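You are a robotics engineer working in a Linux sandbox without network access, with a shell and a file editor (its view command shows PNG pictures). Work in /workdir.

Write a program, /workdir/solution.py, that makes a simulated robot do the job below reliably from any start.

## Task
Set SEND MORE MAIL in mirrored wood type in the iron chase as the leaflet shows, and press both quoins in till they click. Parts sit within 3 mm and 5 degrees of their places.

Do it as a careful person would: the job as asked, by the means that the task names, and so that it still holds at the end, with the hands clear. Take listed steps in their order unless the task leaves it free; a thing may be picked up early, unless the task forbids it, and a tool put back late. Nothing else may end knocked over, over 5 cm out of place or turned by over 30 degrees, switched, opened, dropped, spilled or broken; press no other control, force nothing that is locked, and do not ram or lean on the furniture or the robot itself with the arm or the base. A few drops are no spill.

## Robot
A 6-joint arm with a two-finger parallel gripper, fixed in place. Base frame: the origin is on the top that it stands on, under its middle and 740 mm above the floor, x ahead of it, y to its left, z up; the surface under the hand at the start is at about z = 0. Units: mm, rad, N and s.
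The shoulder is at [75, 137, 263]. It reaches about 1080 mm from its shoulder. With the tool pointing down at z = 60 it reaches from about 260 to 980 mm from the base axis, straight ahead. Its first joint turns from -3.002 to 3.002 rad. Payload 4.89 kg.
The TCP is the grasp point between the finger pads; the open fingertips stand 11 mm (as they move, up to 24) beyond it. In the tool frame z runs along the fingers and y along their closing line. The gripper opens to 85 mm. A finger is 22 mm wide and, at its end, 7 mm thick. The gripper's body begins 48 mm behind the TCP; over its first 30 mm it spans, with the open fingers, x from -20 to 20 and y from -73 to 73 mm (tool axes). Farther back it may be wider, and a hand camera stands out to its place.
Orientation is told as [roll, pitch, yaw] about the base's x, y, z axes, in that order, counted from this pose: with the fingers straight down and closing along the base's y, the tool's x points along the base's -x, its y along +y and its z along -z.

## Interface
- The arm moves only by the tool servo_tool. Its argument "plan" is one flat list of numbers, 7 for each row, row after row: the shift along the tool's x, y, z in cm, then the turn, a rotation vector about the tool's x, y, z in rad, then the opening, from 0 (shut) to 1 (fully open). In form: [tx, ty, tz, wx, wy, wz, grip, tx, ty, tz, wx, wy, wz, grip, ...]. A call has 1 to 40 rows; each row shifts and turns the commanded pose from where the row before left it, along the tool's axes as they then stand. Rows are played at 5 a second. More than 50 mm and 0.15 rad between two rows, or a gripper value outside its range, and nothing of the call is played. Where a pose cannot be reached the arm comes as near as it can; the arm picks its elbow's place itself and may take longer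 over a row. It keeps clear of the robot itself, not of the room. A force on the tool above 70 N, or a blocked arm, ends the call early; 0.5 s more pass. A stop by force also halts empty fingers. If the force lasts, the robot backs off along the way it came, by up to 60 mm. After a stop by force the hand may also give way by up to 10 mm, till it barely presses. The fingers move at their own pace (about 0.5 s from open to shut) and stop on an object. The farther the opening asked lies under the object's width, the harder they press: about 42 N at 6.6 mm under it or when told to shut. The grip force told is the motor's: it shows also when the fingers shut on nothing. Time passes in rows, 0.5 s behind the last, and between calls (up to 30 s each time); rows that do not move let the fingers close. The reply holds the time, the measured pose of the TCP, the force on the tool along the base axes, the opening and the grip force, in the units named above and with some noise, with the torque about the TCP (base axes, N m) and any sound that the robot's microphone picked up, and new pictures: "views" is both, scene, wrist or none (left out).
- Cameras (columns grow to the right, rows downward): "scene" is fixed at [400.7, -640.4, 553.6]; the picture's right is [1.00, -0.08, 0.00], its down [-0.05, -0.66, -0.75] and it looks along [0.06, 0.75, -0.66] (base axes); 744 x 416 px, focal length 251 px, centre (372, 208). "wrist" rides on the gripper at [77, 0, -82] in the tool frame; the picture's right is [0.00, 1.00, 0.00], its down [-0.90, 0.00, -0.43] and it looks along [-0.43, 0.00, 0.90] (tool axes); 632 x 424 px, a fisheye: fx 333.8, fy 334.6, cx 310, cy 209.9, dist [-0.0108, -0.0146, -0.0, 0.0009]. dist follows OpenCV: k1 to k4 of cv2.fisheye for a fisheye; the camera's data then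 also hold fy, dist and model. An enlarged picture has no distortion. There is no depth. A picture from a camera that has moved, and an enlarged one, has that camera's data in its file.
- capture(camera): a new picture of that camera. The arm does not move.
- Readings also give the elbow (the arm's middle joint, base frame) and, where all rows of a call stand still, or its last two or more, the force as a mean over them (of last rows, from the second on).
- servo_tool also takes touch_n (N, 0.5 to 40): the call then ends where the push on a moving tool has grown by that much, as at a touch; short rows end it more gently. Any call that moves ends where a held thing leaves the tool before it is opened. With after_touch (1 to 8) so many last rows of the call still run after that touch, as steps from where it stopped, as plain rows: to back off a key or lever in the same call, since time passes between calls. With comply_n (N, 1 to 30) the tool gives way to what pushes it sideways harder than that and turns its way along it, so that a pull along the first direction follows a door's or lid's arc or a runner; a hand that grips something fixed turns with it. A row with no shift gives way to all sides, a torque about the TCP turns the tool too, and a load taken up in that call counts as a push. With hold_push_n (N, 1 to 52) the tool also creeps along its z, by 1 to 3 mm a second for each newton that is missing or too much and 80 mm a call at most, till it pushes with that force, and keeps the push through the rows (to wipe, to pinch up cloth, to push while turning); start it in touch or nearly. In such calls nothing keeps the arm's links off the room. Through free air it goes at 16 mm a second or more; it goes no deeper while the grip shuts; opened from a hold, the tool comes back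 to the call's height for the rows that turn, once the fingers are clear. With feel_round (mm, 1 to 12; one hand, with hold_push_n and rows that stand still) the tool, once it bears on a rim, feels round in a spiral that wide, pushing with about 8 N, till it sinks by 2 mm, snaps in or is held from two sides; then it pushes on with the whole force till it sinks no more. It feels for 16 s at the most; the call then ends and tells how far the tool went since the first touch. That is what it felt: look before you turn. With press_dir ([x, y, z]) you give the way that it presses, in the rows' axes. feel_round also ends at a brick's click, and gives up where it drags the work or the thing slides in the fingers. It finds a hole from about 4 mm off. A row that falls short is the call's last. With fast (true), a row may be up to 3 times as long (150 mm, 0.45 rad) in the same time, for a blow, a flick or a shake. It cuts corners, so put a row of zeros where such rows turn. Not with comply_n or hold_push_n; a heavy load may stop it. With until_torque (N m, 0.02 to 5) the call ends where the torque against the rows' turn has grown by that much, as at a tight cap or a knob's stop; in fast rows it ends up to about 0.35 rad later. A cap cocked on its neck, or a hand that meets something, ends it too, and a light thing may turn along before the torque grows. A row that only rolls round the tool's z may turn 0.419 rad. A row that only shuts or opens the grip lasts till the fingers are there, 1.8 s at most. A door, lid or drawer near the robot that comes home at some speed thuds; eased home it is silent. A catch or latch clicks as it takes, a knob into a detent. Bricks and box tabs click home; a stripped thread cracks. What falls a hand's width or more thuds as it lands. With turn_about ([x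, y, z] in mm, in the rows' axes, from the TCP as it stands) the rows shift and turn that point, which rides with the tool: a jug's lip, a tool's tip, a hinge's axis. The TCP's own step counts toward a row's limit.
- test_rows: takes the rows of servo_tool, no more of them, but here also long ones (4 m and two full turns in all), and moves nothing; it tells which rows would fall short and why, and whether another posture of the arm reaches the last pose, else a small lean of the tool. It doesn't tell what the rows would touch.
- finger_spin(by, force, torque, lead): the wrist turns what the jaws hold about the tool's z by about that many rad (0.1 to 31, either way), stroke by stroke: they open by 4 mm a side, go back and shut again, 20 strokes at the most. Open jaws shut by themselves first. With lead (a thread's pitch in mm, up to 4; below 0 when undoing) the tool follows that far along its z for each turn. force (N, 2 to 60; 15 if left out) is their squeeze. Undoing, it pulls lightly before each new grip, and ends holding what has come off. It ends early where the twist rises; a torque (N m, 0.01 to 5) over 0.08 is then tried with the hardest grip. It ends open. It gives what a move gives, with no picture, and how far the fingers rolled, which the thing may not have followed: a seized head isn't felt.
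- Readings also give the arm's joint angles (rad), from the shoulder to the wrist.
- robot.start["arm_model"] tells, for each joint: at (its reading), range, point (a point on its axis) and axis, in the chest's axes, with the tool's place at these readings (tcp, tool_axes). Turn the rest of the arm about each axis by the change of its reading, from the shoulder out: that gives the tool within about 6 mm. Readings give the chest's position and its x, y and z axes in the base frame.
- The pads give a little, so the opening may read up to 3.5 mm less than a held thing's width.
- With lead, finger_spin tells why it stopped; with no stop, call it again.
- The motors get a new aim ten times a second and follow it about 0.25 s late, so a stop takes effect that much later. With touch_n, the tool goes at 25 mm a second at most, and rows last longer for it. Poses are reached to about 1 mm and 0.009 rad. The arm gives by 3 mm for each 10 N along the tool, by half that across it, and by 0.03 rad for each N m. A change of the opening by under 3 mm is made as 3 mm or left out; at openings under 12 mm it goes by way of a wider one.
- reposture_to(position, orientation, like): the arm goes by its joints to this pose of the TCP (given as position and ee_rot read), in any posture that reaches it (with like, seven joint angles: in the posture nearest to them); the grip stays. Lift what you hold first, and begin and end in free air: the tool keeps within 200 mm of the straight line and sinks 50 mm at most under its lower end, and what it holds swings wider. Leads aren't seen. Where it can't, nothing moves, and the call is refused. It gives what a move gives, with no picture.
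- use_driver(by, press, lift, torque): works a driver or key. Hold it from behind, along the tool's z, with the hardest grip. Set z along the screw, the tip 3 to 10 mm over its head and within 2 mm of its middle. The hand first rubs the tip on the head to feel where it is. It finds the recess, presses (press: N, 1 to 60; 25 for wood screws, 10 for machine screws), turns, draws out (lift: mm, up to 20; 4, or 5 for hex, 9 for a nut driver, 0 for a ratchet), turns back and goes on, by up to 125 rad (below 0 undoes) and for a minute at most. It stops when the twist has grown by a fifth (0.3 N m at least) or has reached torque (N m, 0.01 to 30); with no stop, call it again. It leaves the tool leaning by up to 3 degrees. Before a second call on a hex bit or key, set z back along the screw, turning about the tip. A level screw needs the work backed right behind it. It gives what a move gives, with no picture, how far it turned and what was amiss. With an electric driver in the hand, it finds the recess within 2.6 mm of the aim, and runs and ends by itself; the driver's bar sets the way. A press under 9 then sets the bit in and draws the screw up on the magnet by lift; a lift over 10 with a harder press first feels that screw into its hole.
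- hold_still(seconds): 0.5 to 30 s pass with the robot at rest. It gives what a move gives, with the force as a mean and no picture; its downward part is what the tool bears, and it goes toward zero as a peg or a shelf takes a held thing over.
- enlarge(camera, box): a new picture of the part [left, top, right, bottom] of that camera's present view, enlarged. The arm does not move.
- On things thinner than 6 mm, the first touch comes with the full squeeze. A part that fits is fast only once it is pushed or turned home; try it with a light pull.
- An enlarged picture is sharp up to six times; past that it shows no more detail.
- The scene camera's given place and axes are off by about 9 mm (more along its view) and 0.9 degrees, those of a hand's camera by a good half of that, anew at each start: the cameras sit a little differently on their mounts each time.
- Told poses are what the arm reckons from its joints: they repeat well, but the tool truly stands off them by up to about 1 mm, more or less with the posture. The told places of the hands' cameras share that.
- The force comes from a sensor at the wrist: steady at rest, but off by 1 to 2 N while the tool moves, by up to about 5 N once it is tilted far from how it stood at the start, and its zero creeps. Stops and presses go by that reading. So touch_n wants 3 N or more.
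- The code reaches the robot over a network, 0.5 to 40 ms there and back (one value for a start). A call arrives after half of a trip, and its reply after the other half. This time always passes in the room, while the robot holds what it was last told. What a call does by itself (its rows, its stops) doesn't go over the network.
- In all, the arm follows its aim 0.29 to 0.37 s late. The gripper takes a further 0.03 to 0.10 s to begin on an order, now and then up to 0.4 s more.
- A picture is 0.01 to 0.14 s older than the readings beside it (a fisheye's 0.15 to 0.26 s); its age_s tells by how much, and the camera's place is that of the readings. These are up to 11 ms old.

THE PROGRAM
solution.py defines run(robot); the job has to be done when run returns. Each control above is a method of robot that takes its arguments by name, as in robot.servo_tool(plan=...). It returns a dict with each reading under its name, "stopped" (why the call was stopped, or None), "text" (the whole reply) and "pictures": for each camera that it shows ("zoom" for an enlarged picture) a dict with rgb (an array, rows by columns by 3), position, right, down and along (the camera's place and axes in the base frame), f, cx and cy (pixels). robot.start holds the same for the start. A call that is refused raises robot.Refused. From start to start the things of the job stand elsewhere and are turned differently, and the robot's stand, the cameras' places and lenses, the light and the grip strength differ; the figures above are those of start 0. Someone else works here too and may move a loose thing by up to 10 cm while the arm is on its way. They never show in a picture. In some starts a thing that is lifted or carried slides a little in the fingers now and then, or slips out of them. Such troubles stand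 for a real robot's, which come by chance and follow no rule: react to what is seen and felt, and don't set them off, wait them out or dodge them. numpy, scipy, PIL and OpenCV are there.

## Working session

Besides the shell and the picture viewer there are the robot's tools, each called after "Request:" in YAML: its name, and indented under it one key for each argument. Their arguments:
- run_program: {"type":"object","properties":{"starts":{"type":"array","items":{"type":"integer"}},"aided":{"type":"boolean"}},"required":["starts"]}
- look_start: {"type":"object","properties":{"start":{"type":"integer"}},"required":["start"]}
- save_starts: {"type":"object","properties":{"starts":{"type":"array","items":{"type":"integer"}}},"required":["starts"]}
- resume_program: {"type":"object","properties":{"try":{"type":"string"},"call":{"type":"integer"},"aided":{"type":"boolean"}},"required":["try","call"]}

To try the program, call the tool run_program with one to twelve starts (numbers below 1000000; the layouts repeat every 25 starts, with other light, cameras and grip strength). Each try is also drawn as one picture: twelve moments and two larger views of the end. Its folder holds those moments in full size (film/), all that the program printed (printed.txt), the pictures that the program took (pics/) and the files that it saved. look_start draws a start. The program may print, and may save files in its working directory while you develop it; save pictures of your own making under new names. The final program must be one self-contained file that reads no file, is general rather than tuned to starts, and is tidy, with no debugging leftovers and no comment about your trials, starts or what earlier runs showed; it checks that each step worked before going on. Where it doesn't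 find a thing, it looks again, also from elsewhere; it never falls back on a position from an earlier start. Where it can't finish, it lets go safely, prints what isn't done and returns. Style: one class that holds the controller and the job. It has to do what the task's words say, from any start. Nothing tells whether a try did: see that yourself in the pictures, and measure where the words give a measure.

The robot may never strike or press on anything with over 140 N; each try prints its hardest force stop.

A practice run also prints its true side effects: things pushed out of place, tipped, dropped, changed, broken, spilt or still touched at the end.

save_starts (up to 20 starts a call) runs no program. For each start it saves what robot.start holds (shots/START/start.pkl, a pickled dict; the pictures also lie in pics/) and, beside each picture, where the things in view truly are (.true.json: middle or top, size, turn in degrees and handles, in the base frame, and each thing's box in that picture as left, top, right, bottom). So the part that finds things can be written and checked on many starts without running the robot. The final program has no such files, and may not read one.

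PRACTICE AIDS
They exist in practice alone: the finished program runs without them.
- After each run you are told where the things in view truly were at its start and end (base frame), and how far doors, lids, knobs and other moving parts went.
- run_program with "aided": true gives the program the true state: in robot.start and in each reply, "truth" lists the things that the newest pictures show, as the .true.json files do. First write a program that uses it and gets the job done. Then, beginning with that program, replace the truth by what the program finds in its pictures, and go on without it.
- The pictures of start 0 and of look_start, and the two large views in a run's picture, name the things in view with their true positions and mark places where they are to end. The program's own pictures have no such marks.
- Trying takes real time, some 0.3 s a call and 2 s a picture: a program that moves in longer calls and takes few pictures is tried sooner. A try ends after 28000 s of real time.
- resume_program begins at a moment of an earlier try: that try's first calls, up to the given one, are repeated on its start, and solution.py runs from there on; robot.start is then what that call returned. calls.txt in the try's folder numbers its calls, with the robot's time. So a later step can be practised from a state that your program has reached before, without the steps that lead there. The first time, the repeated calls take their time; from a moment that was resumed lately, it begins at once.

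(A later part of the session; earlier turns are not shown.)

```bash
cd /workdir && cat src/30_class.py src/40_survey.py | head -330
```

```text
class Compositor:
    """Drives the robot, and sets the forme with it."""

    def __init__(self, robot):
        self.robot = robot
        self.reading = robot.start
        self.position, self.axes = self.measured()      # the pose that the arm was last told
        self.opening = FULL_OPENING                     # the opening that the fingers were last told
        self.mount = np.zeros(6)                        # how the hand camera sits off its given place
        self.wariness = 7.0                             # the room that the arm's links are given
        self.table = 0.0
        self.chase = None
        self.stands = []
        self.tint = None                                # the table's tint
        self.lens = None                                # the hand camera's data, in the tool's frame
        self.loose = []                                 # the parts that are known to lie about
        self.forme = {}                                 # the parts that are set, by the number of their slot
        self.held = None                                # the part in the hand, in the tool's frame
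        self.locked = set()                             # the slots whose quoins have clicked home
        self.clicks = 0                                 # how many clicks have been heard
        self.lost = None                                # a part that has gone astray, as it was last known
        self.shunned = []                               # places where a part could not be laid down
        self.spread = []                                # places where parts have lain on the table
        self.random = np.random.default_rng(0)

    # ------------------------------------------------------------------ moving

    def measured(self):
        axes = Rotation.from_euler("xyz", self.reading["ee_rot"]).as_matrix() @ TOOL_DOWN
        return np.array(self.reading["position"], float), axes

    def rows(self, positions, axes):
        """The plan rows that lead from the present pose through the given ones."""
        from_positions = np.concatenate([[self.position], positions[:-1]])
        from_axes = np.concatenate([[self.axes], axes[:-1]])
        shifts = np.einsum("nji,nj->ni", from_axes, positions - from_positions) / 10
        turns = turn_vector(from_axes.transpose(0, 2, 1) @ axes)
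        return np.column_stack([shifts, turns, np.full(len(shifts), self.opening / FULL_OPENING)])

    def play(self, positions, axes, **options):
        """Moves through the poses. Returns why the arm stopped early, or None."""
        while len(positions):
            lead, lead_axes = line((self.position, self.axes), (positions[0], axes[0]), 45.0, 0.14)
            leg, positions = np.split(np.concatenate([lead, positions[1:]]), [40])
            leg_axes, axes = np.split(np.concatenate([lead_axes, axes[1:]]), [40])
            self.reading = self.robot.servo_tool(plan=self.rows(leg, leg_axes).ravel().tolist(), **options)
            position, measured_axes = self.measured()
            self.clicks += bool(re.search(r"heard:.*(snap|click)", self.reading["text"]))
            stopped = self.reading["stopped"]
            leant = "leant on" in self.reading["text"] and leg[-1, 2] < self.position[2] + 1
            if leant or "out of reach" in self.reading["text"] and np.linalg.norm(position - leg[-1]) > 5:
                self.wariness = min(self.wariness + 6, 25)
                stopped = "a link of the arm has no room"
            if not stopped:
                error, twist = position - leg[-1], turn_vector(measured_axes @ leg_axes[-1].T)
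                trust = 1.0 if np.linalg.norm(error) > 1.6 else 0.3 * (np.linalg.norm(leg[-1] - self.position) > 12)
                self.position = leg[-1] + trust * error
                self.axes = measured_axes if np.linalg.norm(twist) > 0.014 else leg_axes[-1]
            elif "row's line" in stopped and np.allclose(leg_axes, self.axes):
                way = unit(leg[-1] - self.position)
                self.position = self.position + way * dot(position - self.position, way)
                return stopped
            else:
                self.position, self.axes = position, measured_axes
                return stopped
        return None

    def move(self, position, axes=None, step=40.0, **options):
        """Goes in a straight line. Returns why the arm stopped early, or None."""
        end = (position, self.axes if axes is None else axes)
        return self.play(*line((self.position, self.axes), end, step), **options)

    def rest(self, rows=1):
        return self.play(np.tile(self.position, (rows, 1)), np.tile(self.axes, (rows, 1, 1)))

    def touch(self, shift, force=3.0):
        """Goes slowly by the shift till something is felt. Returns whether it was."""
        return self.move(self.position + shift, step=2.0, touch_n=force) is not None

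    def set_opening(self, opening):
        if opening != self.opening:
            self.opening = opening
            self.rest()

    # ------------------------------------------------------------------ keeping clear

    def in_chase(self, x, y, z):
        return self.chase.centre + self.chase.axes @ [x, y, z]

    def local(self, points):
        return (points - self.chase.centre) @ self.chase.axes

    def stand_distance(self, points):
        """Distance from points to the leaflet stands; till they are found, to wherever they might be."""
        if not self.stands:
            return points[..., 2] - STAND_HEIGHT + 200 * (np.hypot(points[..., 0], points[..., 1]) < 260)
        return np.min([stand_distance(points, stand) for stand in self.stands], axis=0)

    def fixtures(self):
        """Boxes (centre, axes, half size) for the robot's foot plate and the chase."""
        boxes = [ROBOT_FOOT]
        if self.chase is not None:
            boxes.append((self.chase.centre, self.chase.axes, np.r_[PLATE, BED]))
            for axis, sign in product((0, 1), (-1, 1)):
                centre, half = np.zeros(3), np.r_[OUTER, RIM]
                centre[axis], half[axis] = sign * (OUTER + INNER)[axis] / 2, (OUTER - INNER)[axis] / 2
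                boxes.append((self.in_chase(*centre), self.chase.axes, half))
        return boxes

    def known(self):
        return self.loose + list(self.forme.values())

    def obstacles(self, but=None):
        return self.fixtures() + [box for part in self.known() if part is not but for box in boxes_of(part)]

    def slack(self, positions, axes, opening=None, laden=True, but=None):
        """For each pose, the room that the arm, the hand and what it holds have to spare."""
        fingers, body = hand_balls(self.opening if opening is None else opening)
        balls = [fingers + [0, 0, 0, 0.5], body + [0, 0, 0, 3]]
        if laden and self.held is not None:
            balls.append(np.c_[outline_of(self.held), np.full(len(self.held.kind.outline), 2.0)])
        balls = np.concatenate(balls)
        links, link_radii, works = arm_balls(positions, axes)
        centres = np.concatenate([positions[:, None] + balls[:, :3] @ axes.transpose(0, 2, 1), links], axis=1)
        radii = np.r_[balls[:, 3], link_radii + self.wariness]
        gap = np.minimum(centres[..., 2] - self.table, self.stand_distance(centres) - 3)
        gap = np.minimum(gap, np.linalg.norm(centres[..., :2] - MAST, axis=-1) - MAST_RADIUS)
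        low = centres[..., 2] - radii < 160
        points, nearest = centres[low], gap[low]
        for centre, box_axes, half in self.obstacles(but):
            near = np.abs(points - centre).max(axis=1) < np.linalg.norm(half) + 90
            nearest[near] = np.minimum(nearest[near], box_distance(points[near], centre, box_axes, half))
        gap[low] = nearest
        return np.where(works, (gap - radii).min(axis=1), -100.0)

    def route(self, start, end):
        """Poses that lead from one pose to another with room to spare, or None."""
        def is_clear(positions, axes):
            away = np.minimum(*(np.linalg.norm(positions - pose[0], axis=1) for pose in (start, end)))
            return (self.slack(positions, axes) >= np.maximum(needed, np.minimum(needed + away / 8, 2.0))).all()

        needed = min(10.0, self.slack(*stack([start, end])).min() - 0.5)
        lowest = max(start[0][2], end[0][2])
        for attempt in range(400):
            height = lowest + (0, 25, 60, 130, 220, 330)[attempt % 6] * (1 - lowest / 520)
            stops = [start] + [(np.r_[p[:2], height], a) for p, a in (start, end)] + [end]
            if attempt >= 3 and attempt not in (9, 10, 11):
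                spread = self.random.normal(size=(2, 3)) * [1, 1, 0.3] * min(60 + 3 * attempt, 220)
                angles = np.linspace(posture(*start).angles, posture(*end).angles, 5)[[1, 3]]
                angles[:, 1:3] *= self.random.random()
                places = np.linspace(stops[1][0], stops[2][0], 5)[[1, 3]] + spread
                stops[2:2] = zip(places, axes_at(angles))
                if attempt % 4 == 0:
                    stops = stops[:1] + stops[2:4] + stops[5:]
            legs = [sweep(a, b) for a, b in zip(stops, stops[1:])]
            positions, axes = (np.concatenate(column) for column in zip(*legs))
            if is_clear(positions, axes) and is_clear(*halfway(positions, axes)):
                return positions, axes
        return None

    def travel_to_any(self, poses):
        """Goes to the first of the poses to which there is a clear way, and rests there. Returns whether it did."""
        for pose in poses[:4]:
            path = self.route((self.position, self.axes), pose)
            if path is not None:
                stopped = self.play(*(np.concatenate([column, column[-1:], column[-1:]]) for column in path))
                if stopped:
                    raise RuntimeError("the arm was stopped on its way: " + stopped)
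                return True
        return False

    def travel(self, position, axes):
        if not self.travel_to_any([(position, axes)]):
            raise RuntimeError("there is no clear way for the arm")

    # ------------------------------------------------------------------ looking

    def view_from(self, picture, on_hand=True):
        told = Rotation.from_matrix(np.array([picture["right"], picture["down"], picture["along"]]).T).as_matrix()
        view = Record(rgb=picture["rgb"].astype(np.float32), told=(np.array(picture["position"], float), told),
                      fx=picture["f"], fy=picture.get("fy", picture["f"]), cx=picture["cx"], cy=picture["cy"],
                      dist=picture.get("dist"), free=np.ones(picture["rgb"].shape[:2], bool))
        view = remounted(view, self.mount * on_hand)
        if on_hand:
            position, axes = self.measured()
            view.free = clear_of_hand(view, position, axes, self.reading["opening"])
            if view.dist is not None:
                self.lens = Record(**{**vars(view), "told": ((view.told[0] - position) @ axes, axes.T @ told)})
        if self.tint is not None:
            view.tint = table_tint(view, self.tint)
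        return view

    def look(self):
        return self.view_from(self.robot.capture(camera="wrist")["pictures"]["wrist"])

    def zoom(self, points, margin):
        """An enlarged view from the hand camera of some points and a margin round them."""
        position, axes = self.measured()
        lens = remounted(self.lens, self.mount)
        ring = margin * heading(np.arange(8) * PI / 4)
        pixels = project(lens, ((points[:, None] + ring).reshape(-1, 3) - position) @ axes)
        shape = np.array(lens.free.shape[::-1])
        size = np.clip(np.ptp(pixels, axis=0).max(), 70, shape).astype(int)
        corner = np.clip((pixels.min(axis=0) + pixels.max(axis=0) - size) / 2, 0, shape - size).astype(int)
        reply = self.robot.enlarge(camera="wrist", box=[*corner.tolist(), *(corner + size).tolist()])
        return self.view_from(reply["pictures"]["zoom"])

    def in_sight(self, eyes, points):
        """Whether the lines from eyes to points pass the leaflet stands and the robot's foot."""
        steps = np.linspace(0.03, 1, 16)[:, None]
        samples = points[..., None, :] + steps * (eyes - points)[..., None, :]
        return np.minimum(self.stand_distance(samples), box_distance(samples, *ROBOT_FOOT)).min(axis=-1) > 5

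    def vantages(self, target, distance, way=-UP):
        """Poses from which the hand camera sees a target, those that look the given way and lie near first."""
        grid = np.array(list(product((-0.75, -0.5, -0.25, 0, 0.25, 0.5, 0.75, 1.0), (-0.6, -0.3, 0, 0.3, 0.6),
                                     np.linspace(-2.6, 2.6, 14))))
        base = posture(unit(target * [1, 1, 0]) * max(np.linalg.norm(target), 400), TOOL_DOWN).angles[0]
        axes = axes_at(np.column_stack([np.full(len(grid), base), grid]))
        sight = axes @ [-np.sin(CAMERA_TILT - 0.2), 0, np.cos(CAMERA_TILT - 0.2)]
        eyes = target - distance * sight
        positions = eyes - axes @ CAMERA_PLACE
        good = (self.slack(positions, axes) > 12) & self.in_sight(eyes, np.broadcast_to(target, eyes.shape))
        effort = np.abs(posture(positions, axes).angles - posture(self.position, self.axes).angles).sum(axis=1)
        cost = np.arccos(np.clip(sight @ way, -1, 1)) + 0.05 * effort + 0.1 * np.abs(grid[:, :2]).sum(axis=1)
        return [(positions[k], axes[k]) for k in np.argsort(cost) if good[k]]

    # ------------------------------------------------------------------ finding the chase and the leaflet

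    def find_chase(self):
        """Looks for the chase from afar, and makes sure of it from above. Returns that view."""
        pictures = self.robot.start["pictures"]
        views = [self.view_from(pictures["scene"], on_hand=False), self.view_from(pictures["wrist"])]
        self.move(np.r_[self.position[:2], max(self.position[2], SURVEY_HEIGHT)])
        for bearing in (0.0, -0.8, 0.8, -1.5, 1.5, 0.0):
            guesses = [guess for view in views
                       for guess in chase_candidates(view, (350, 0), 2000, 4, np.arange(0, PI, PI / 30))[:2]]
            for score, centre, yaw in sorted(guesses, key=lambda guess: -guess[0]):
                if score < 0.1 or not 280 < np.linalg.norm(centre) < 1000:
                    continue
                view = self.look_from_above(centre)
                for _, centre, yaw in chase_candidates(view, centre, 440, 2, yaw + np.linspace(-0.3, 0.3, 13))[:1]:
                    match = match_chase(view, Record(centre=centre, axes=spin(yaw)))
                    if match.score > 0.6:
                        self.chase = Record(centre=match.centre * [1, 1, 0], axes=match.axes)
                        return view
            views = [self.look_from_above(620 * heading(bearing))]
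        raise RuntimeError("the chase was not found")

    def look_from_above(self, centre):
        """A view of a place on the table, from above anything that stands there."""
        radius = np.clip(np.linalg.norm(centre[:2]), 400, 720)
        self.travel(radius * unit(centre * [1, 1, 0]) + SURVEY_HEIGHT * UP, tool_axes(-centre))
        return self.look()

    def find_leaflet(self, view):
        """Finds the leaflet, and turns the chase's frame so that its y points there."""
        views = [view]
        poses = list(product(np.arange(-120, 121, 8), np.arange(112, 250, 6),
                             np.add.outer([0, PI], np.arange(-0.3, 0.31, 0.03)).ravel()))
        for attempt in range(4):
            behind = fit_stand(views, self.chase, poses)[1].axes[:, 1] * (-1) ** (attempt // 2)
            position = self.chase.centre + (220 - 60 * (attempt % 2)) * behind + 520 * UP
            position[:2] *= np.clip(np.linalg.norm(position[:2]), 380, 700) / np.linalg.norm(position[:2])
            choices = np.array([tool_axes(spin(angle) @ -behind) for angle in (0, 0.5, -0.5, 1, -1)])
            self.travel(position, choices[self.slack(np.tile(position, (5, 1)), choices).clip(max=20).argmax()])
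            views.append(self.look())
            score, stand = fit_stand(views[-2:], self.chase, poses)
            if score > 0.3:
                if dot(stand.centre - self.chase.centre, self.chase.axes[:, 1]) < 0:
                    self.chase.axes = self.chase.axes @ spin(PI)
                self.stands = [stand, self.rear_stand()]
                return
        raise RuntimeError("the leaflet was not found")

    def rear_stand(self):
        return Record(centre=self.in_chase(0, REAR_STAND_FOOT, 0), axes=self.chase.axes @ spin(PI))

    def look_at_stand(self, stand):
        """Corrects a stand's place from views of its face. Returns whether it was found."""
        poses = list(product(np.arange(-80, 81, 8), np.arange(-60, 61, 6), np.arange(-0.15, 0.16, 0.03)))
        outline = stand.centre + corners([STAND_HALF_WIDTH, 0, 0]) @ stand.axes.T
        outline[::2] += stand.axes @ [0, STAND_LEAN, STAND_HEIGHT]
        lens = remounted(self.lens, self.mount)
        for distance in (480, 420, 540):
            choices = self.vantages(stand.centre + stand.axes @ [0, 30, 100], distance)
            choices = [(position, axes) for position, axes in choices
                       if dot(position + axes @ CAMERA_PLACE - stand.centre, stand.axes[:, 1]) < 100
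                       and is_seen(lens, project(lens, (outline - position) @ axes)).all()]
            if self.travel_to_any(choices):
                score, found = fit_stand([self.look()], stand, poses)
                if score > 0.5:
                    stand.centre, stand.axes = found.centre, found.axes
                    return True
        return False

    def slide_stand(self, stand, shift):
        """Takes a stand by its top edge, slides it over the table, and looks where it has got to."""
        along, slope = stand.axes[:, 0], stand.axes @ STAND_SLOPE
        edge = stand.centre + stand.axes @ [0, STAND_LEAN, STAND_HEIGHT]
        self.opening = 45.0
        choices = [(edge + aside * along + HOVER * slope, np.column_stack([x, np.cross(x, slope), -slope]))
                   for aside, x in product((0, 50, -50, 100, -100, 150, -150), (along, -along))]
        if not self.travel_to_any([(position, axes) for position, axes in choices if self.slack(
                position + np.outer(np.linspace(0, 1, 6), shift), np.tile(axes, (6, 1, 1))).min() > 5]):
            raise RuntimeError("the top of a leaflet stand cannot be reached")
        if not self.move(self.position - (HOVER - 4) * slope, step=5.0, touch_n=4.0):
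            self.set_opening(0.0)
            self.rest(2)
            start = self.measured()[0]
            self.move(self.position + shift, step=5.0, touch_n=20.0)
            stand.centre = stand.centre + (self.measured()[0] - start) * [1, 1, 0]
            self.set_opening(45.0)
        self.move(self.position + HOVER * slope, step=15.0)
        self.look_at_stand(stand)

    def shoulder_room(self, stand):
        """The room that a stand leaves the shoulder, wherever the hand may have to go."""
        base = posture(self.chase.centre, TOOL_DOWN).angles[0]
        housing = SHOULDER + HOUSING_ASIDE * heading(base + PI / 2 + np.linspace(-1.4, 0.6, 60))
        return stand_distance(housing, stand).min() - HOUSING_RADIUS

    def make_room(self):
        """Slides the stands aside where the arm's shoulder would push them."""
        for stand in self.stands:
            if stand is self.stands[0] or self.shoulder_room(stand) < 40:
                self.look_at_stand(stand)
            vars(stand).setdefault("home", stand.centre)
            for _ in range(3):
                if self.shoulder_room(stand) < 10:
```

```bash
cd /workdir && cat src/30_class.py src/40_survey.py | tail -n +331; cat tails/dev.py tails/drops.py
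```

```text
                    shifts = np.outer(sorted(range(-150, 151, 2), key=abs), self.chase.axes[:, 0])
                    self.slide_stand(stand, shifts[np.argmax([self.shoulder_room(moved(stand, shift)) > 16
                                                              for shift in shifts])])

    def put_stands_back(self):
        for stand in self.stands:
            for _ in range(3):
                shift = (getattr(stand, "home", stand.centre) - stand.centre) * [1, 1, 0]
                if np.linalg.norm(shift) > 15:
                    self.slide_stand(stand, shift)

    def calibrate(self):
        """Finds the chase's exact place by touch, and the camera's mount from views of the chase."""
        base = posture(self.chase.centre, TOOL_DOWN).angles[0]
        leans = [(0, 0), (0.45, 0), (0, -0.4), (0, 0), (0, 0.4), (-0.4, 0), (0, 0)]
        self.opening = 0.0
        views, matches = [], []
        for lean, roll in zip(leans, np.linspace(-2.4, 2.4, 7)):
            axes = axes_at(np.r_[base, lean, roll])
            sight = axes @ [-np.sin(CAMERA_TILT - 0.2), 0, np.cos(CAMERA_TILT - 0.2)]
            places = self.chase.centre - np.outer([230, 270, 320, 380], sight) - axes @ CAMERA_PLACE
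            for place in places[self.slack(places, np.tile(axes, (4, 1, 1))) > 25][:1]:
                self.travel(place, axes)
                view = self.zoom(self.in_chase(0, 0, BED) + corners(np.r_[OUTER, 10]) @ self.chase.axes.T, 20)
                match = match_chase(view, self.chase)
                if match.score > 0.55:
                    views.append(view)
                    matches.append(match)
        if len(views) < 3:
            raise RuntimeError("the chase was not seen well enough")
        _, self.chase, _ = fit_mount(views, matches, self.chase, trust=0.001)
        self.feel_chase()
        self.stands[1] = self.rear_stand()
        self.mount, _, misfit = fit_mount(views, matches, self.chase, trust=3.0)
        if misfit > 1.0:
            raise RuntimeError("the camera and the fingers disagree about the chase")

    def feel_chase(self):
        """Corrects the chase's place by touching its bed and its walls."""
        axes = self.hand_across_lines()
        self.travel(self.in_chase(0, -30, BED + 38), axes)
        if not self.touch(-26 * UP):
            raise RuntimeError("the chase's bed was not felt")
        self.table = self.chase.centre[2] = self.reading["position"][2] - tip_reach(0) - BED
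        felt = []
        for x, y, way in ((50, -72, (1, 0)), (-50, -72, (-1, 0)), (0, -72, (0, -1)),
                          (50, 68, (1, 0)), (-50, 68, (-1, 0)), (0, 72, (0, 1))):
            way = self.chase.axes[:, :2] @ way
            self.move(self.in_chase(x, y, BED + 28))
            if not self.touch(13 * way):
                raise RuntimeError("a wall of the chase was not felt")
            felt.append(dot(self.measured()[0] - self.chase.centre, way))
            self.move(self.position - 4 * way)
        self.move(self.position + 60 * UP)
        near, far = (felt[0] - felt[1]) / 2, (felt[3] - felt[4]) / 2
        self.chase = Record(centre=self.in_chase((near + far) / 2, (felt[5] - felt[2]) / 2, 0),
                            axes=self.chase.axes @ spin((near - far) / 140))

    def hand_across_lines(self):
        """The upright hand that closes across the lines of type and has most room at the head of the chase."""
        choices = np.array([tool_axes(sign * self.chase.axes[:, 0]) for sign in (1, -1)])
        places = np.tile(self.in_chase(0, 75, 60), (2, 1))
        room = self.slack(places, choices, 0.0).clip(max=10)
        return choices[np.argmax(room - np.abs(posture(places, choices).angles[:, 3]))]

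    def survey(self):
        """Finds the chase, the leaflet and the parts."""
        above = self.find_chase()
        self.find_leaflet(above)
        self.calibrate()
        self.make_room()
        angles = np.linspace(PI, 2 * PI, 60)
        ring = self.chase.centre + np.concatenate([r * heading(angles) for r in (150, 180, 210)]) @ self.chase.axes.T
        pixels = project(above, ring)
        self.tint = np.median(tint_of(sample(cv2.blur(above.rgb, (5, 5)), pixels[is_seen(above, pixels)])), axis=0)
        for view in self.table_views(self.chase.centre):
            for place, half in self.patches(view):
                self.examine(place, half)
            if not any(map(self.is_missing, KINDS.values())):
                return

    # ------------------------------------------------------------------ finding the parts

    def is_missing(self, kind):
        """Whether fewer parts of a kind are known than the forme takes."""
        return sum(part.kind is kind for part in self.known()) < sum(slot.kind is kind for slot in SLOTS)

    def check_surplus(self):
        """Looks closely at the parts of which more are known than the forme takes."""
        surplus = Counter(part.kind.name for part in self.known()) - Counter(slot.kind.name for slot in SLOTS)
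        for part in [part for part in self.loose if part.kind.name in surplus]:
            if self.travel_to_any(self.vantages(part.centre, 150 + part.kind.radius)):
                self.look_again(part)

    def table_views(self, around):
        """Looks over the table view by view, beginning round a place."""
        spots = level_grid(self.in_chase(0, -20, 15), yaw_of(self.chase.axes), (1450, 900), 50).reshape(-1, 3)
        radius = np.linalg.norm(spots, axis=1)
        spots = spots[(radius > 190) & (radius < 1220) & (self.stand_distance(spots) > 15)]
        worth = np.exp(-np.linalg.norm(spots - around, axis=1) / 200)
        nearness = np.exp(-(np.linalg.norm(spots[:, None] - spots, axis=-1) / 200) ** 2)
        self.opening = FULL_OPENING
        for _ in range(24):
            if worth.max() < 0.015:
                return
            target = np.argmax(np.where(worth > 0, nearness @ worth, 0))
            worth[nearness[target] > 0.9] = 0
            if self.travel_to_any(self.vantages(spots[target], 430)):
                view = self.look()
                yield view
                patches = spots[:, None] + 55 * heading(np.arange(4) * PI / 2)
                steep = np.linalg.norm((spots - view.position)[:, :2], axis=1) < 0.95 * view.position[2]
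                worth[is_seen(view, project(view, patches)).all(axis=1) & steep
                      & self.in_sight(np.broadcast_to(view.position, spots.shape), spots)] = 0

    def shows(self, view, part):
        """Whether a view holds the whole of a part."""
        points = outline_of(part) + 4 * np.sign(part.kind.outline) * (np.abs(part.axes[2]) < 0.7) @ part.axes.T
        eyes = np.broadcast_to(view.position, points.shape)
        return is_seen(view, project(view, points)).all() and self.in_sight(eyes, points + 8 * UP).all()

    def patches(self, view):
        """Forgets the loose parts that a view shows to be gone. Returns the middles and half sizes of the
        coloured patches in it that no known part accounts for."""
        height = view.position[2] - self.table
        canvas = make_canvas(view, np.r_[view.position[:2], self.table + 10], 2.8 * height, max(1.0, height / 240))
        coloured = canvas.matches["coloured"] > 0
        for part in self.loose:
            if self.shows(view, part) and np.linalg.norm((part.centre - view.position)[:2]) < 1.1 * height:
                covered = silhouette(canvas, part, 0)
                if (coloured & covered).sum() < (0.08 if part.kind.name == "quoin" else 0.4) * covered.sum():
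                    self.forget(part)
        new = coloured & self.searchable(canvas)
        for part in self.known():
            new &= ~silhouette(canvas, part, 3 + height / 120)
        new = cv2.morphologyEx(new.astype(np.uint8), cv2.MORPH_OPEN, np.ones((int(5 / canvas.step),) * 2))
        blobs = cv2.connectedComponentsWithStats(new)[2][1:]
        blobs = blobs[(blobs[:, 4] * canvas.step ** 2 > 70) & (blobs[:, 4] * canvas.step ** 2 < 9000)]
        firsts, sizes = (np.c_[blobs[:, k:k + 2], np.zeros(len(blobs))] * canvas.step for k in (0, 2))
        return list(zip(canvas.corner + firsts + sizes / 2, sizes / 2))

    def searchable(self, canvas):
        """The places of a canvas where parts may lie: on the table and not behind the leaflet."""
        span = (np.arange(len(canvas.seen)) * canvas.step)[4::8]
        points = canvas.corner + span[:, None] * [1, 0, 0] + span[:, None, None] * np.array([0, 1, 0])
        local = self.local(points)
        clear = self.in_sight(np.broadcast_to(canvas.eye, points.shape), points + 8 * UP)
        clear &= (local[..., 1] < 420) & (np.linalg.norm(local, axis=-1) < 680)
        clear &= np.linalg.norm((points - canvas.eye)[..., :2], axis=-1) < 1.4 * canvas.eye[2]
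        in_chase = (np.abs(local[..., :2]) < PLATE + 12).all(axis=-1)
        clear, in_chase = (cv2.resize(mask.astype(np.uint8), canvas.seen.shape) > 0 for mask in (clear, in_chase))
        top = ((canvas.matches["table"] > 0.3) | in_chase) & clear
        _, labels, blobs, _ = cv2.connectedComponentsWithStats(cv2.erode(top.astype(np.uint8), np.ones((5, 5))))
        table = np.zeros(top.shape, np.uint8)
        if len(blobs) > 1:
            largest = labels == 1 + blobs[1:, 4].argmax()
            cv2.fillConvexPoly(table, cv2.convexHull(cv2.findNonZero(largest.astype(np.uint8))), 1)
        return clear & (table > 0) & ~(in_chase & (canvas.matches["dark"] > 0) & (canvas.matches["grey"] > -1))

    def close_up(self, place, reach):
        """An enlarged view round a place, and its canvas without the parts that are known."""
        view = self.zoom(place + corners([reach, reach, 0]), 32)
        canvas = make_canvas(view, place, 2 * reach + 90, FINE_STEP)
        near = [part for part in self.known() if np.linalg.norm(part.centre - place) < part.kind.radius + reach + 60]
        for part, found in [(part, refine_lying(canvas, part, 0.8)) for part in near]:
            if found.score > 0.4 * seen_area(canvas, found):
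                erase(canvas, found)
        return view, canvas

    def floor_at(self, place):
        return self.table + BED * (np.abs(self.local(place)[:2]) < OUTER).all()

    def examine(self, place, half):
        """Identifies the parts that lie in a patch of the table as they were laid out."""
        view, canvas = self.close_up(place, half.max())
        for _ in range(3):
            part = identify(canvas, place, max(18.0, half.max() - 8), self.floor_at(place), KINDS.values(), usual_rests)
            if part is None or part.quality < 0.5:
                return
            if self.shows(view, part) and not is_fragment(canvas, part):
                self.note(part)
            erase(canvas, part)

    def look_for(self, kind, around):
        """Searches for a part that may lie any way up, beginning round a place."""
        studied = []
        for view in self.table_views(around):
            guesses = []
            for place, half in [(np.r_[around[:2], self.table + 10], np.full(3, 40.0))] * (not studied) + self.patches(view):
                _, canvas = self.close_up(place, half.max())
                guess, other = (identify(canvas, place, max(18.0, half.max() - 8), self.floor_at(place), *choices)
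                                for choices in (([kind], all_rests), (KINDS.values(), usual_rests)))
                if other and other.kind is not kind and other.quality > 0.7 and best_of([guess, other]) is other:
                    if not is_fragment(canvas, other):
                        self.note(other)
                elif guess and guess.quality > 0.25 and not is_fragment(canvas, guess):
                    guesses.append(guess)
            for guess in sorted(guesses, key=lambda guess: -guess.score)[:3]:
                if all(np.linalg.norm(guess.centre - place) > 20 for place in studied):
                    studied.append(guess.centre)
                    if self.study(guess):
                        return
            studied.append(np.full(3, np.inf))

    def study(self, guess):
        """Finds how a part lies from views from three sides. Returns whether it is there."""
        place, radius, canvases = np.r_[guess.centre[:2], self.table + 14], guess.kind.radius, []
        for side in heading(yaw_of(self.chase.axes) + np.radians([90, 210, 330])):
            if self.travel_to_any(self.vantages(place, 190 + radius, unit(0.5 * side - UP))):
                canvases.append(self.close_up(place, radius)[1])
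        part = fit_freely(canvases, place, guess.kind, [self.floor_at(place)]) if len(canvases) > 1 else None
        self.on_study(canvases, guess, part)
        if part is not None and part.quality > 0.35 and not all(is_fragment(canvas, part) for canvas in canvases):
            part.studied = True
            self.note(part)
            return True
        return False

    def on_study(self, *arguments):
        pass

    def forget(self, part):
        self.loose = [other for other in self.loose if other is not part]

    def note(self, part):
        """Takes a part into the list of loose ones, in place of any that it overlaps."""
        inner = part.centre + 0.7 * np.vstack([part.kind.outline, np.zeros(3)]) @ part.axes.T
        self.loose = [other for other in self.loose if box_distance(inner, *boxes_of(other)[0]).min() > 0] + [part]
        self.spread.append(part.centre[:2])

    def lose(self, part, reason):
        """Gives up what is known of a part, so that it is looked for anew."""
        self.forget(part)
        self.lost = part
        raise RuntimeError(f"the {part.kind.name} {reason}")

    def look_again(self, part):
        """The part as it lies now, seen from close by."""
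        view, on_end = self.zoom(points_of(part), 14), np.ptp(points_of(part)[:, 2]) > 60
        canvas = make_canvas(view, part.centre, 2 * part.kind.radius + 70, FINE_STEP, view.axes if on_end else None)
        if part.kind.name in BLANKS:                    # in the hand's shadow, one wood passes for another
            material = BLANKS[part.kind.name][1]
            canvas.matches[material] = np.maximum(canvas.matches[material], canvas.matches["coloured"].clip(max=0.45))
        if on_end:                                      # from the side, it is hard to tell how far off it stands
            found = refine([canvas], part, [unit(np.cross(UP, part.centre - view.position))], [], reach=3.2)
        else:
            found = refine_lying(canvas, part, reach=3.2)
        if part.kind.face and part.axes[2, 2] > 0.9:
            found = reread(canvas, found)
        if found.score < 0.35 * seen_area(canvas, found) or np.linalg.norm(found.centre - part.centre) > 12:
            if not getattr(part, "studied", False):
                self.lose(part, "is no longer where it was")
            found = moved(part)
        found.studied = False
        self.forget(part)
        self.note(found)
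        return found


import os, pickle, time as _time, traceback
np.set_printoptions(suppress=True, precision=1, linewidth=200)
PAL = dict(table=(90, 120, 90), grey=(160, 160, 160), wood=(40, 140, 230), dark=(40, 20, 60), pale=(170, 230, 250), red=(30, 30, 200), brass=(0, 255, 255), ink=(40, 20, 60))
def slim(v): return {**vars(v), 'rgb': v.rgb.astype(np.uint8), 'free': np.packbits(v.free), 'shape': v.free.shape}
class Spy:
    def __init__(s, r): s.r = r; s.start = r.start; s.Refused = r.Refused; s.n = 0; s.cap = 1500; s.log = open('log.txt', 'w')
    def __getattr__(s, n):
        def f(**k):
            d = getattr(s.r, n)(**k); s.n += 1
            if s.n > s.cap: raise KeyError('call cap')
            if 'position' in d and n not in ('capture', 'enlarge'):
                extra = [l[:110] for l in d['text'].split('\n') if l.split(':')[0] not in ('time', 'position', 'ee_rot', 'ft_force', 'mean force', 'torque', 'opening', 'gripper_force', 'joint angles', 'elbow', 'chest position', 'chest axes', 'hardest press of base, trunk or arm so far', "joints allow a turn about the tool's z of", 'stops so far')]
                j = s.job; p = np.array(d['position']); loc = j.local(p) if j.chase is not None else p
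                print(f"   #{s.n} t{d['time']:.0f} rows{len(k.get('plan', []))//7} {'T' if 'touch_n' in k else ''}", loc, 'F', d['ft_force'], 'op', d['opening'], d['gripper_force'], extra or '', file=s.log, flush=True)
            else: print(f"   #{s.n} {n}", file=s.log, flush=True)
            if d.get('truth'): s.truth = d['truth']
            return d
        return f
class Dev(Compositor):
    def say(s, *a): print(f'[{s.robot.n}]', *a, file=s.robot.log, flush=True)
    def desc(s, p): return f"{p.kind.name} at {s.local(p.centre)} up {p.axes[2].round(1)} yaw {np.degrees(yaw_of(s.chase.axes.T @ p.axes)):.1f} q {getattr(p, 'quality', 0):.2f}"
    def dump(s, tag, view, **k): pickle.dump(dict(view=slim(view), chase=s.chase, pose=s.measured(), **k), open(f'd{s.robot.n:04d}_{tag}.pkl', 'wb'))
    def note(s, p): s.say('note', s.desc(p)); super().note(p)
    def fill(s, slot): s.say('FILL', slot.number, slot.kind.name); os.path.exists(f'state_s{slot.number:02d}.pkl') or s.state(f's{slot.number:02d}'); super().fill(slot)
    def state(s, tag): pickle.dump({**{k: v for k, v in vars(s).items() if k not in ('robot', 'reading', 'lens', 'zooms')}, 'call': s.robot.n}, open(f'state_{tag}.pkl', 'wb'))
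    def choose_grip(s, part, *shift, **k):
        if shift: return super().choose_grip(part, *shift)
        t = _time.time(); g = super().choose_grip(part, **k)
        s.say('grip', s.desc(part), None if g is None else (np.degrees(posture(g.position, g.axes).angles), getattr(g, 'end_pitch', None), g.opening, None if g.landing is None else s.local(g.landing[0])), f'{_time.time() - t:.1f}s'); return g
    troubles = 0
    def on_trouble(s, t):
        s.say('TROUBLE', t); s.troubles += 1
        if 'left the tool' not in str(t) or not hasattr(type(s.robot), 'drops'): print(s.robot.n, str(t)[:70])
        if s.troubles > 9: raise KeyError('too many troubles')
    def on_study(s, canvases, guess, part):
        s.say('STUDY', s.desc(guess), '->', part and s.desc(part), part and is_askew(part), part and s.true_near(part))
        pickle.dump(dict(views=[slim(v) for v in s.zooms[-len(canvases):]], guess=guess, part=part, known=s.known(), chase=s.chase, table=s.table), open(f'd{s.robot.n:04d}_study.pkl', 'wb'))
    zooms = ()
    def on_check(s, view, slot, found):
        s.say('check', slot.number, slot.kind.name, s.offset(found, slot), round(found.quality, 2))
        s.robot.checked = vars(s.robot).get('truth')
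        if slot.number == 0: s.dump('check', view, part=found)
    def report(s):
        tr = vars(s.robot).get('checked') or []
        out = []
        for t in tr:
            c = s.local(np.array(t['centre'])); k = min(SLOTS, key=lambda q: np.linalg.norm(q.centre - c)); yaw = (t['yaw'] - np.degrees(yaw_of(s.chase.axes)) + 180) % 360 - 180
            out.append(f"{t['name'].replace('letter ', '').replace(' block', '')[:4]}>{k.kind.name[:4]} {(c - k.centre)[0]:.1f},{(c - k.centre)[1]:.1f},{yaw:.0f}" + (f" tilt{t['tilt']}" if t['tilt'] else ''))
        off = [o for o in out if 'tilt' in o and 'tilt180' not in o or max(map(abs, map(float, o.split()[1].split(',')[:2]))) > 1.6 or min(int(o.split()[1].split(',')[2]) % 180, -int(o.split()[1].split(',')[2]) % 180) > 1 or abs(int(o.split()[1].split(',')[2])) > 90 and o[0] in 'sedmral' and o[1] == '>']
        print(len(out), 'checked; off:', ' | '.join(off))
        print('leans', sum('leant' in l for l in open('log.txt')), 'drags', sum('DRAG' in l for l in open('log.txt')))
    def lose(s, part, reason):
        if s.zooms: s.dump('lose', s.zooms[-1], part=part)
        super().lose(part, reason)
    def zoom(s, *a): v = super().zoom(*a); s.zooms = (*s.zooms[-3:], v); return v
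    def drag(s, pose, shift): s.say('DRAG', s.local(pose[0]), shift @ s.chase.axes, np.degrees(posture(*pose).angles)); super().drag(pose, shift)
    def push_up(s, slot): r = super().push_up(slot); s.say('short', r and round(r, 1)); return r
    def on_inspect(s, view, canvas, part, found):
        s.say('INSPECT', part.kind.name, 'off', (found.centre - part.centre) @ s.chase.axes, 'yaw', np.degrees(turn_vector(found.axes @ part.axes.T)[2]).round(1), 'q', round(found.quality, 2)); s.dump('insp', view, part=part)
def start(robot):
    spy = Spy(robot); j = Dev(spy); spy.job = j; return j
def resume(robot, path):
    j = start(robot); st = pickle.load(open('/workdir/runs/' + path, 'rb')); j.robot.n = st.pop('call'); vars(j).update(st)
    for p in j.loose + list(j.forme.values()) + ([j.held] if j.held else []): p.kind = KINDS[p.kind.name]
    j.look()
    return j
def _las(s, st):
    c = st.centre; r = Compositor.look_at_stand(s, st); s.say('STAND', r, s.local(c), '->', s.local(st.centre), np.degrees(yaw_of(s.chase.axes.T @ st.axes)).round(1), 'room', s.shoulder_room(st).round()); return r
Dev.look_at_stand = _las
def true_near(s, p):
    tr = getattr(s.robot, 'truth', None) if 'truth' in vars(s.robot) else None
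    if not tr: return ''
    t = min(tr, key=lambda t: np.linalg.norm(np.array(t['centre']) - p.centre))
    if np.linalg.norm(np.array(t['centre']) - p.centre) > 60: return ''
    return f"TRUE {t['name'][:9]} {s.local(np.array(t['centre']))} yaw {(t['yaw'] - np.degrees(yaw_of(s.chase.axes)) + 180) % 360 - 180:.0f} tilt {t['tilt']} size {t['size']}"
Dev.true_near = true_near
import zlib
P_DROP, T_DROP = 0.33, (0.8, 5.0)
class DropSpy(Spy):
    due = None; held = None; drops = 0
    def servo_tool(s, **k):
        j, f = s.job, Spy.__getattr__(s, 'servo_tool')
        if j.held is not s.held:
            s.held = j.held; s.due = s.rng.uniform(*T_DROP) if j.held is not None and s.rng.random() < P_DROP else None
        if s.due is None: return f(**k)
        rows = np.array(k['plan']).reshape(-1, 7); n = int(s.due * 5)
        if n >= len(rows): s.due = max(0, s.due - len(rows) / 5 - 0.7); return f(**k)
        s.due = None; s.drops += 1; shut = rows[0, 6]
        rows = rows[:n + 3].copy(); rows[n:, 6] = min(1, (j.held.opening + 9) / 85); rows = np.vstack([rows, [0] * 6 + [rows[-1, 6]]])
        f(plan=rows[-40:].ravel().tolist()) if len(rows) <= 40 else f(plan=rows[:40].ravel().tolist())
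        d = f(plan=([0.0] * 6 + [shut]) * 3); d['stopped'] = 'the held thing left the tool'
        j.say('INJECT', j.held.kind.name, j.local(np.array(d['position']))); return d
def run(robot):
    spy = DropSpy(robot); j = Dev(spy); spy.job = j; spy.cap = 2600; j.troubles = -25
    spy.rng = np.random.default_rng(zlib.crc32(robot.start['pictures']['scene']['rgb'].tobytes()) + 1)
    try: j.work()
    except KeyError as e: print('ABORT', e)
    finally: j.state('end'); j.report(); print('drops', spy.drops)
```

```bash
cd /workdir && cat lg.sh; grep -n "TROUBLE\|INJECT\|FILL" runs/041_start36/log.txt | cut -c1-150 | tail -50
```

```text
#!/bin/bash
# lg.sh RUN from to
awk -v a=$2 -v b=$3 '{ if (match($0,/[#\[][0-9]+/)) n=substr($0,RSTART+1,RLENGTH-1)+0; if (n>=a && n<=b) print }' runs/$1/log.txt | sed -E "s/'hardest press of base[^']*',? ?//; s/\[\]//; s/stopped in row ([0-9]+): the force on the tool changed.*/STOP\1/" | sed 's/  */ /g; s/\[ /[/g' | cut -c1-${4:-170}
678:[532] FILL 9 reglet
708:[557] INJECT reglet [ 121.6 -210.7   80.8]
709:[557] TROUBLE something was in the way of the reglet
711:[558] FILL 9 reglet
714:[560] TROUBLE something was in the way of the reglet
716:[561] FILL 9 reglet
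719:[563] TROUBLE something was in the way of the reglet
721:[564] FILL 9 reglet
724:[566] TROUBLE something was in the way of the reglet
726:[567] FILL 9 reglet
729:[569] TROUBLE something was in the way of the reglet
731:[570] FILL 9 reglet
734:[572] TROUBLE something was in the way of the reglet
736:[573] FILL 9 reglet
739:[575] TROUBLE something was in the way of the reglet
741:[576] TROUBLE something was in the way of the reglet
743:[577] FILL 9 reglet
746:[579] TROUBLE something was in the way of the reglet
748:[580] FILL 9 reglet
751:[582] TROUBLE something was in the way of the reglet
753:[583] FILL 9 reglet
756:[585] TROUBLE something was in the way of the reglet
758:[586] FILL 9 reglet
761:[588] TROUBLE something was in the way of the reglet
763:[589] FILL 9 reglet
764:[589] TROUBLE there is no room to lay the reglet down
766:[590] FILL 9 reglet
767:[590] TROUBLE there is no room to lay the reglet down
769:[591] FILL 9 reglet
770:[591] TROUBLE there is no room to lay the reglet down
772:[592] FILL 9 reglet
773:[592] TROUBLE there is no room to lay the reglet down
775:[593] TROUBLE there is no room to lay the reglet down
777:[594] FILL 9 reglet
778:[594] TROUBLE there is no room to lay the reglet down
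780:[595] FILL 9 reglet
781:[595] TROUBLE there is no room to lay the reglet down
783:[596] FILL 9 reglet
784:[596] TROUBLE there is no room to lay the reglet down
786:[597] FILL 9 reglet
787:[597] TROUBLE there is no room to lay the reglet down
789:[598] FILL 9 reglet
790:[598] TROUBLE there is no room to lay the reglet down
792:[599] FILL 9 reglet
793:[599] TROUBLE there is no room to lay the reglet down
795:[600] FILL 9 reglet
796:[600] TROUBLE there is no room to lay the reglet down
798:[601] FILL 9 reglet
799:[601] TROUBLE there is no room to lay the reglet down
801:[602] TROUBLE there is no room to lay the reglet down
```

```bash
cd /workdir && cat src/00_head.py src/05_kit.py; cat ed.py
```

```text
"""Set SEND MORE MAIL in the iron chase as the leaflet shows, and lock it with both quoins.

Lengths are in mm, angles in rad. The chase's frame has its origin on the table under the middle of
the chase, x along the lines of type and y towards the leaflet. A part's own axes are those it has
in the finished forme.
"""
import re
from collections import Counter
from itertools import product
from types import SimpleNamespace as Record

import cv2
import numpy as np
from scipy.ndimage import gaussian_filter, map_coordinates, maximum_filter
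from scipy.optimize import least_squares
from scipy.spatial.transform import Rotation

PI = np.pi
UP = np.array([0.0, 0.0, 1.0])
TOOL_DOWN = np.diag([-1.0, 1.0, -1.0])
FULL_OPENING = 85.0
PAD_HALF_WIDTH, FINGERTIP, FINGER = 11.0, 6.5, 11.7     # a finger is thicker above its tip
TIP_CLEARANCE, HOVER, LIFT = 1.8, 55.0, 36.0
CAMERA_PLACE = np.array([77.0, 0.0, -82.0])
CAMERA_TILT = 0.445
SURVEY_HEIGHT = 400.0
FINE_STEP = 0.35
PRESS_FORCE = 54.0
FAR_OFF = 4.5                                           # the quoins cannot close a wider gap

# The arm: where its first two axes cross, its links, and the offsets of its wrist.
SHOULDER = np.array([60.0, 0.0, 263.0])
UPPER_ARM, FOREARM = 425.0, 392.0
WRIST_ASIDE, WRIST_LINK, TOOL_LENGTH = 134.0, 100.0, 242.0
HOUSING_ASIDE, HOUSING_RADIUS = 142.0, 76.0             # the shoulder's housing stands out to the arm's left
ROBOT_FOOT = np.array([0.0, -37, 0]), np.eye(3), np.array([145.0, 182, 102])    # middle, axes and half size
MAST, MAST_RADIUS = np.array([-105.0, -145.0]), 58.0    # it carries the scene camera

# The chase: half sizes of its opening, frame and bed plate, and the heights of its bed and rim.
INNER, OUTER, PLATE = np.array([66.5, 90.0]), np.array([80.2, 103.6]), np.array([92.5, 112.0])
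BED, RIM = 6.0, 22.0

# The leaflet leans back on its stand, back to back with the stand of another kit.
STAND_HALF_WIDTH, STAND_HEIGHT, STAND_LEAN, STAND_DEPTH = 210.0, 261.0, 151.0, 225.0
STAND_SLOPE = np.array([0, STAND_LEAN, STAND_HEIGHT]) / np.hypot(STAND_LEAN, STAND_HEIGHT)
REAR_STAND_FOOT = 560.0
STAND_RANGE = 370.0                                     # how far aside a stand can be slid on the table

# Tints of the materials against the table's: log of red/green, of green/blue, and of green.
TINTS = {"table": [(0.0, 0.0, -0.2), (0.05, 0.08, -0.7)], "grey": [(0.03, -0.10, -0.4)],
         "wood": [(0.31, 0.43, -0.5), (0.26, 0.31, -0.7)], "dark": [(0.22, -0.02, -1.1), (0.12, -0.06, -0.7)],
         "pale": [(0.18, 0.20, 0.05)], "red": [(0.50, 0.23, -0.7)], "brass": [(0.28, 0.68, -0.4)]}

# The letters' widths, and the outlines of their mirrored faces as x, y pairs in half millimetres.
LETTERS = {
    "S": (27, "-7 -39 -15 -35 -21 -28 -24 -19 -24 -8 -21 0 -16 6 -8 10 1 13 4 17 2 21 -3 21 -7 18 -7 13 -23 13 "
              "-23 20 -20 28 -14 35 -7 38 0 39 6 38 13 35 20 28 23 20 23 9 20 1 15 -5 8 -9 -3 -13 -6 -16 -4 -20 "
              "1 -21 6 -19 8 -12 24 -12 24 -19 21 -28 14 -35 6 -39"),
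    "E": (24, "-21 -39 -21 -20 4 -20 4 -9 -17 -9 -17 10 4 10 4 20 -21 20 -21 39 21 39 21 -39"),
    "N": (32, "-29 -39 -29 39 -11 39 -11 6 11 39 29 39 29 -39 11 -39 11 -6 -11 -39"),
    "D": (31, "-14 -35 -24 -22 -28 0 -24 22 -14 35 2 39 28 39 28 -39 2 -39, 8 -19 8 19 -3 17 -7 12 -8 0 -7 -12 -3 -17"),
    "M": (35, "-32 -39 -32 39 -8 39 0 -1 8 39 32 39 32 -39 15 -39 15 -2 6 -39 -6 -39 -15 -2 -15 -39"),
    "O": (29, "0 -39 -10 -36 -18 -29 -24 -17 -26 0 -24 17 -18 29 -10 36 0 39 10 36 18 29 24 17 26 0 24 -17 18 -29 "
              "10 -36, 0 -20 6 -17 9 -7 9 7 6 17 0 20 -6 17 -9 7 -9 -7 -6 -17"),
    "R": (26, "-23 -39 -13 -7 -20 1 -23 10 -23 21 -18 32 -8 39 23 39 23 -39 6 -39 6 -11 3 -11 -6 -39, "
              "-4 8 6 7 6 21 -2 21 -6 15"),
    "A": (30, "27 -39 11 -39 8 -28 -8 -28 -11 -39 -27 -39 -9 39 9 39, 5 -10 0 14 -5 -10"),
    "I": (13, "-10 -39 -10 39 10 39 10 -39"),
    "L": (22, "-19 -39 -19 -18 3 -18 3 39 19 39 19 -39")}

# The other parts' sizes and materials. A quoin is a steel block with a brass key on top.
BLANKS = {"spacer": ((14, 42, 16), "pale"), "reglet": ((114, 8.5, 16), "pale"),
          "side strip": ((17, 143, 16), "red"), "foot strip": ((131, 17, 16), "dark")}
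STRIP_GAUGE = 16.5                                      # between a strip's height and its width
QUOIN_BODY, QUOIN_KEY = (36, 18, 14), (24, 12, 8)
TYPE_LENGTH, TYPE_BODY, TYPE_FACE = 42.0, 20.0, 3.0
TYPE_TOP = BED + TYPE_BODY + TYPE_FACE
LINES = (("S", "E", "N", "D"), ("M", "O", "R", "E"), ("M", "A", "I", "L", "spacer"))


def sub(f,a,b):
    f='/workdir/src/'+f if '/' not in f else f
    s=open(f).read(); assert s.count(a)==1,(f,s.count(a),a); open(f,'w').write(s.replace(a,b))
def between(f,a,b,new):
    f='/workdir/src/'+f if '/' not in f else f
    s=open(f).read(); i=s.index(a); k=s.index(b,i) if b else len(s); open(f,'w').write(s[:i]+new+s[k:])
```

```bash
cd /workdir && ./lg.sh 041_start36 525 562 200
```

```text
 #525 t909 rows1 [183. 19.7 48.9] F [0.1, -1.6, -0.3] op 30.0 0.1 
 #526 t911 rows6 T [189.3 35.5 27.5] F [-0.2, -1.2, -0.5] op 30.0 0.1 
 #527 t912 rows1 [189.3 35.5 27.6] F [-0.1, -1.9, -0.5] op 15.9 31.6 
 #528 t913 rows2 [189.3 35.5 27.6] F [-0.2, -1.4, -0.2] op 15.9 31.7 
 #529 t914 rows3 [189. 34.4 63.6] F [0.3, -1.6, -1.0] op 15.9 31.8 
 #530 t919 rows18 [129.2 -183.4 93.2] F [1.0, -0.2, 0.0] op 24.8 0.0 
 #531 t920 rows3 [129.1 -183.5 93.2] F [0.8, -0.1, -0.3] op 7.6 0.0 
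[531] INJECT reglet [129.1 -183.5 93.2]
[531] TROUBLE the arm was stopped on its way: the held thing left the tool
 #532 t921 rows3 [129.1 -183.5 93.2] F [0.9, -0.1, -0.2] op 7.6 0.1 
[532] FILL 9 reglet
 #533 t926 rows19 [52.6 -227.4 346. ] F [-0.1, -1.1, -1.3] op 85.2 0.0 
 #534 capture
 #535 enlarge
 #536 enlarge
 #537 enlarge
 #538 enlarge
 #539 enlarge
 #540 enlarge
 #541 enlarge
 #542 t931 rows17 [53. -283.1 139.5] F [0.0, -1.2, -0.4] op 85.2 0.1 
 #543 enlarge
 #544 t934 rows13 [109.8 -176.7 171.6] F [0.6, -0.3, -0.6] op 85.2 0.1 
 #545 enlarge
 #546 t941 rows29 [37.6 -110.1 137.5] F [0.3, -0.5, -0.6] op 85.2 0.0 
 #547 enlarge
[547] STUDY reglet at [94. -194.2 4.3] up [0. 1. 0.] yaw 43.4 q 0.98 -> reglet at [94.1 -194.4 4.3] up [-0. 1. 0.] yaw 43.5 q 0.91 False TRUE thin regl [94.8 -194.9 4.2] yaw 43 tilt 90 size [114.0, 8.
[547] note reglet at [94.1 -194.4 4.3] up [-0. 1. 0.] yaw 43.5 q 0.91
[547] grip reglet at [94.1 -194.4 4.3] up [-0. 1. 0.] yaw 43.5 q 0.91 (array([-49.9, -38. , -2.1, -2.7]), np.float64(-0.907571211037035), np.float64(30.0), array([121.5, -211. , 57.6])) 0.4s
 #548 t950 rows31 [68.8 -217.7 71. ] F [-0.2, -1.7, -0.8] op 30.4 0.1 
 #549 enlarge
[549] note reglet at [94.1 -195. 4.3] up [-0. 1. 0.] yaw 43.1 q 0.98
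 #550 t951 rows1 [81.2 -206.8 49.6] F [0.0, -1.8, -1.3] op 30.4 0.1 
 #551 t953 rows6 T [92.8 -196. 27.8] F [-0.3, -1.8, -0.8] op 30.4 0.2 
 #552 t954 rows1 [93.3 -195.6 27.9] F [0.3, -1.8, -0.5] op 15.9 37.3 
 #553 t955 rows2 [93.3 -195.6 27.9] F [-0.2, -1.6, -0.6] op 15.9 37.7 
 #554 t956 rows3 [93.4 -195.6 64.2] F [-0.2, -1.5, -1.3] op 15.9 38.0 
 #555 t960 rows17 [121.3 -210.7 93.6] F [1.2, -0.5, -0.1] op 15.9 38.1 
 #556 t962 rows4 [121.6 -210.7 80.8] F [1.0, -0.3, 0.1] op 24.8 0.0 
 #557 t963 rows3 [121.6 -210.7 80.8] F [1.2, -0.1, 0.5] op 15.9 32.8 
[557] INJECT reglet [121.6 -210.7 80.8]
[557] TROUBLE something was in the way of the reglet
 #558 t965 rows3 [121.6 -210.7 80.8] F [1.3, -0.4, 0.5] op 15.9 33.0 
[558] FILL 9 reglet
 #559 t967 rows9 [-48.5 -218.4 93.4] F [1.3, -0.4, -0.4] op 15.9 33.4 
 #560 t969 rows6 T [-48.9 -218.4 80.8] F [1.5, -0.3, 0.7] op 15.9 33.6 ['STOP5
[560] TROUBLE something was in the way of the reglet
 #561 t970 rows3 [-48.8 -218.3 80.8] F [1.5, -0.4, 0.1] op 15.9 33.1 
[561] FILL 9 reglet
 #562 t974 rows12 [261.4 -211.1 94.4] F [1.2, -0.6, -0.4] op 15.9 33.6 
```

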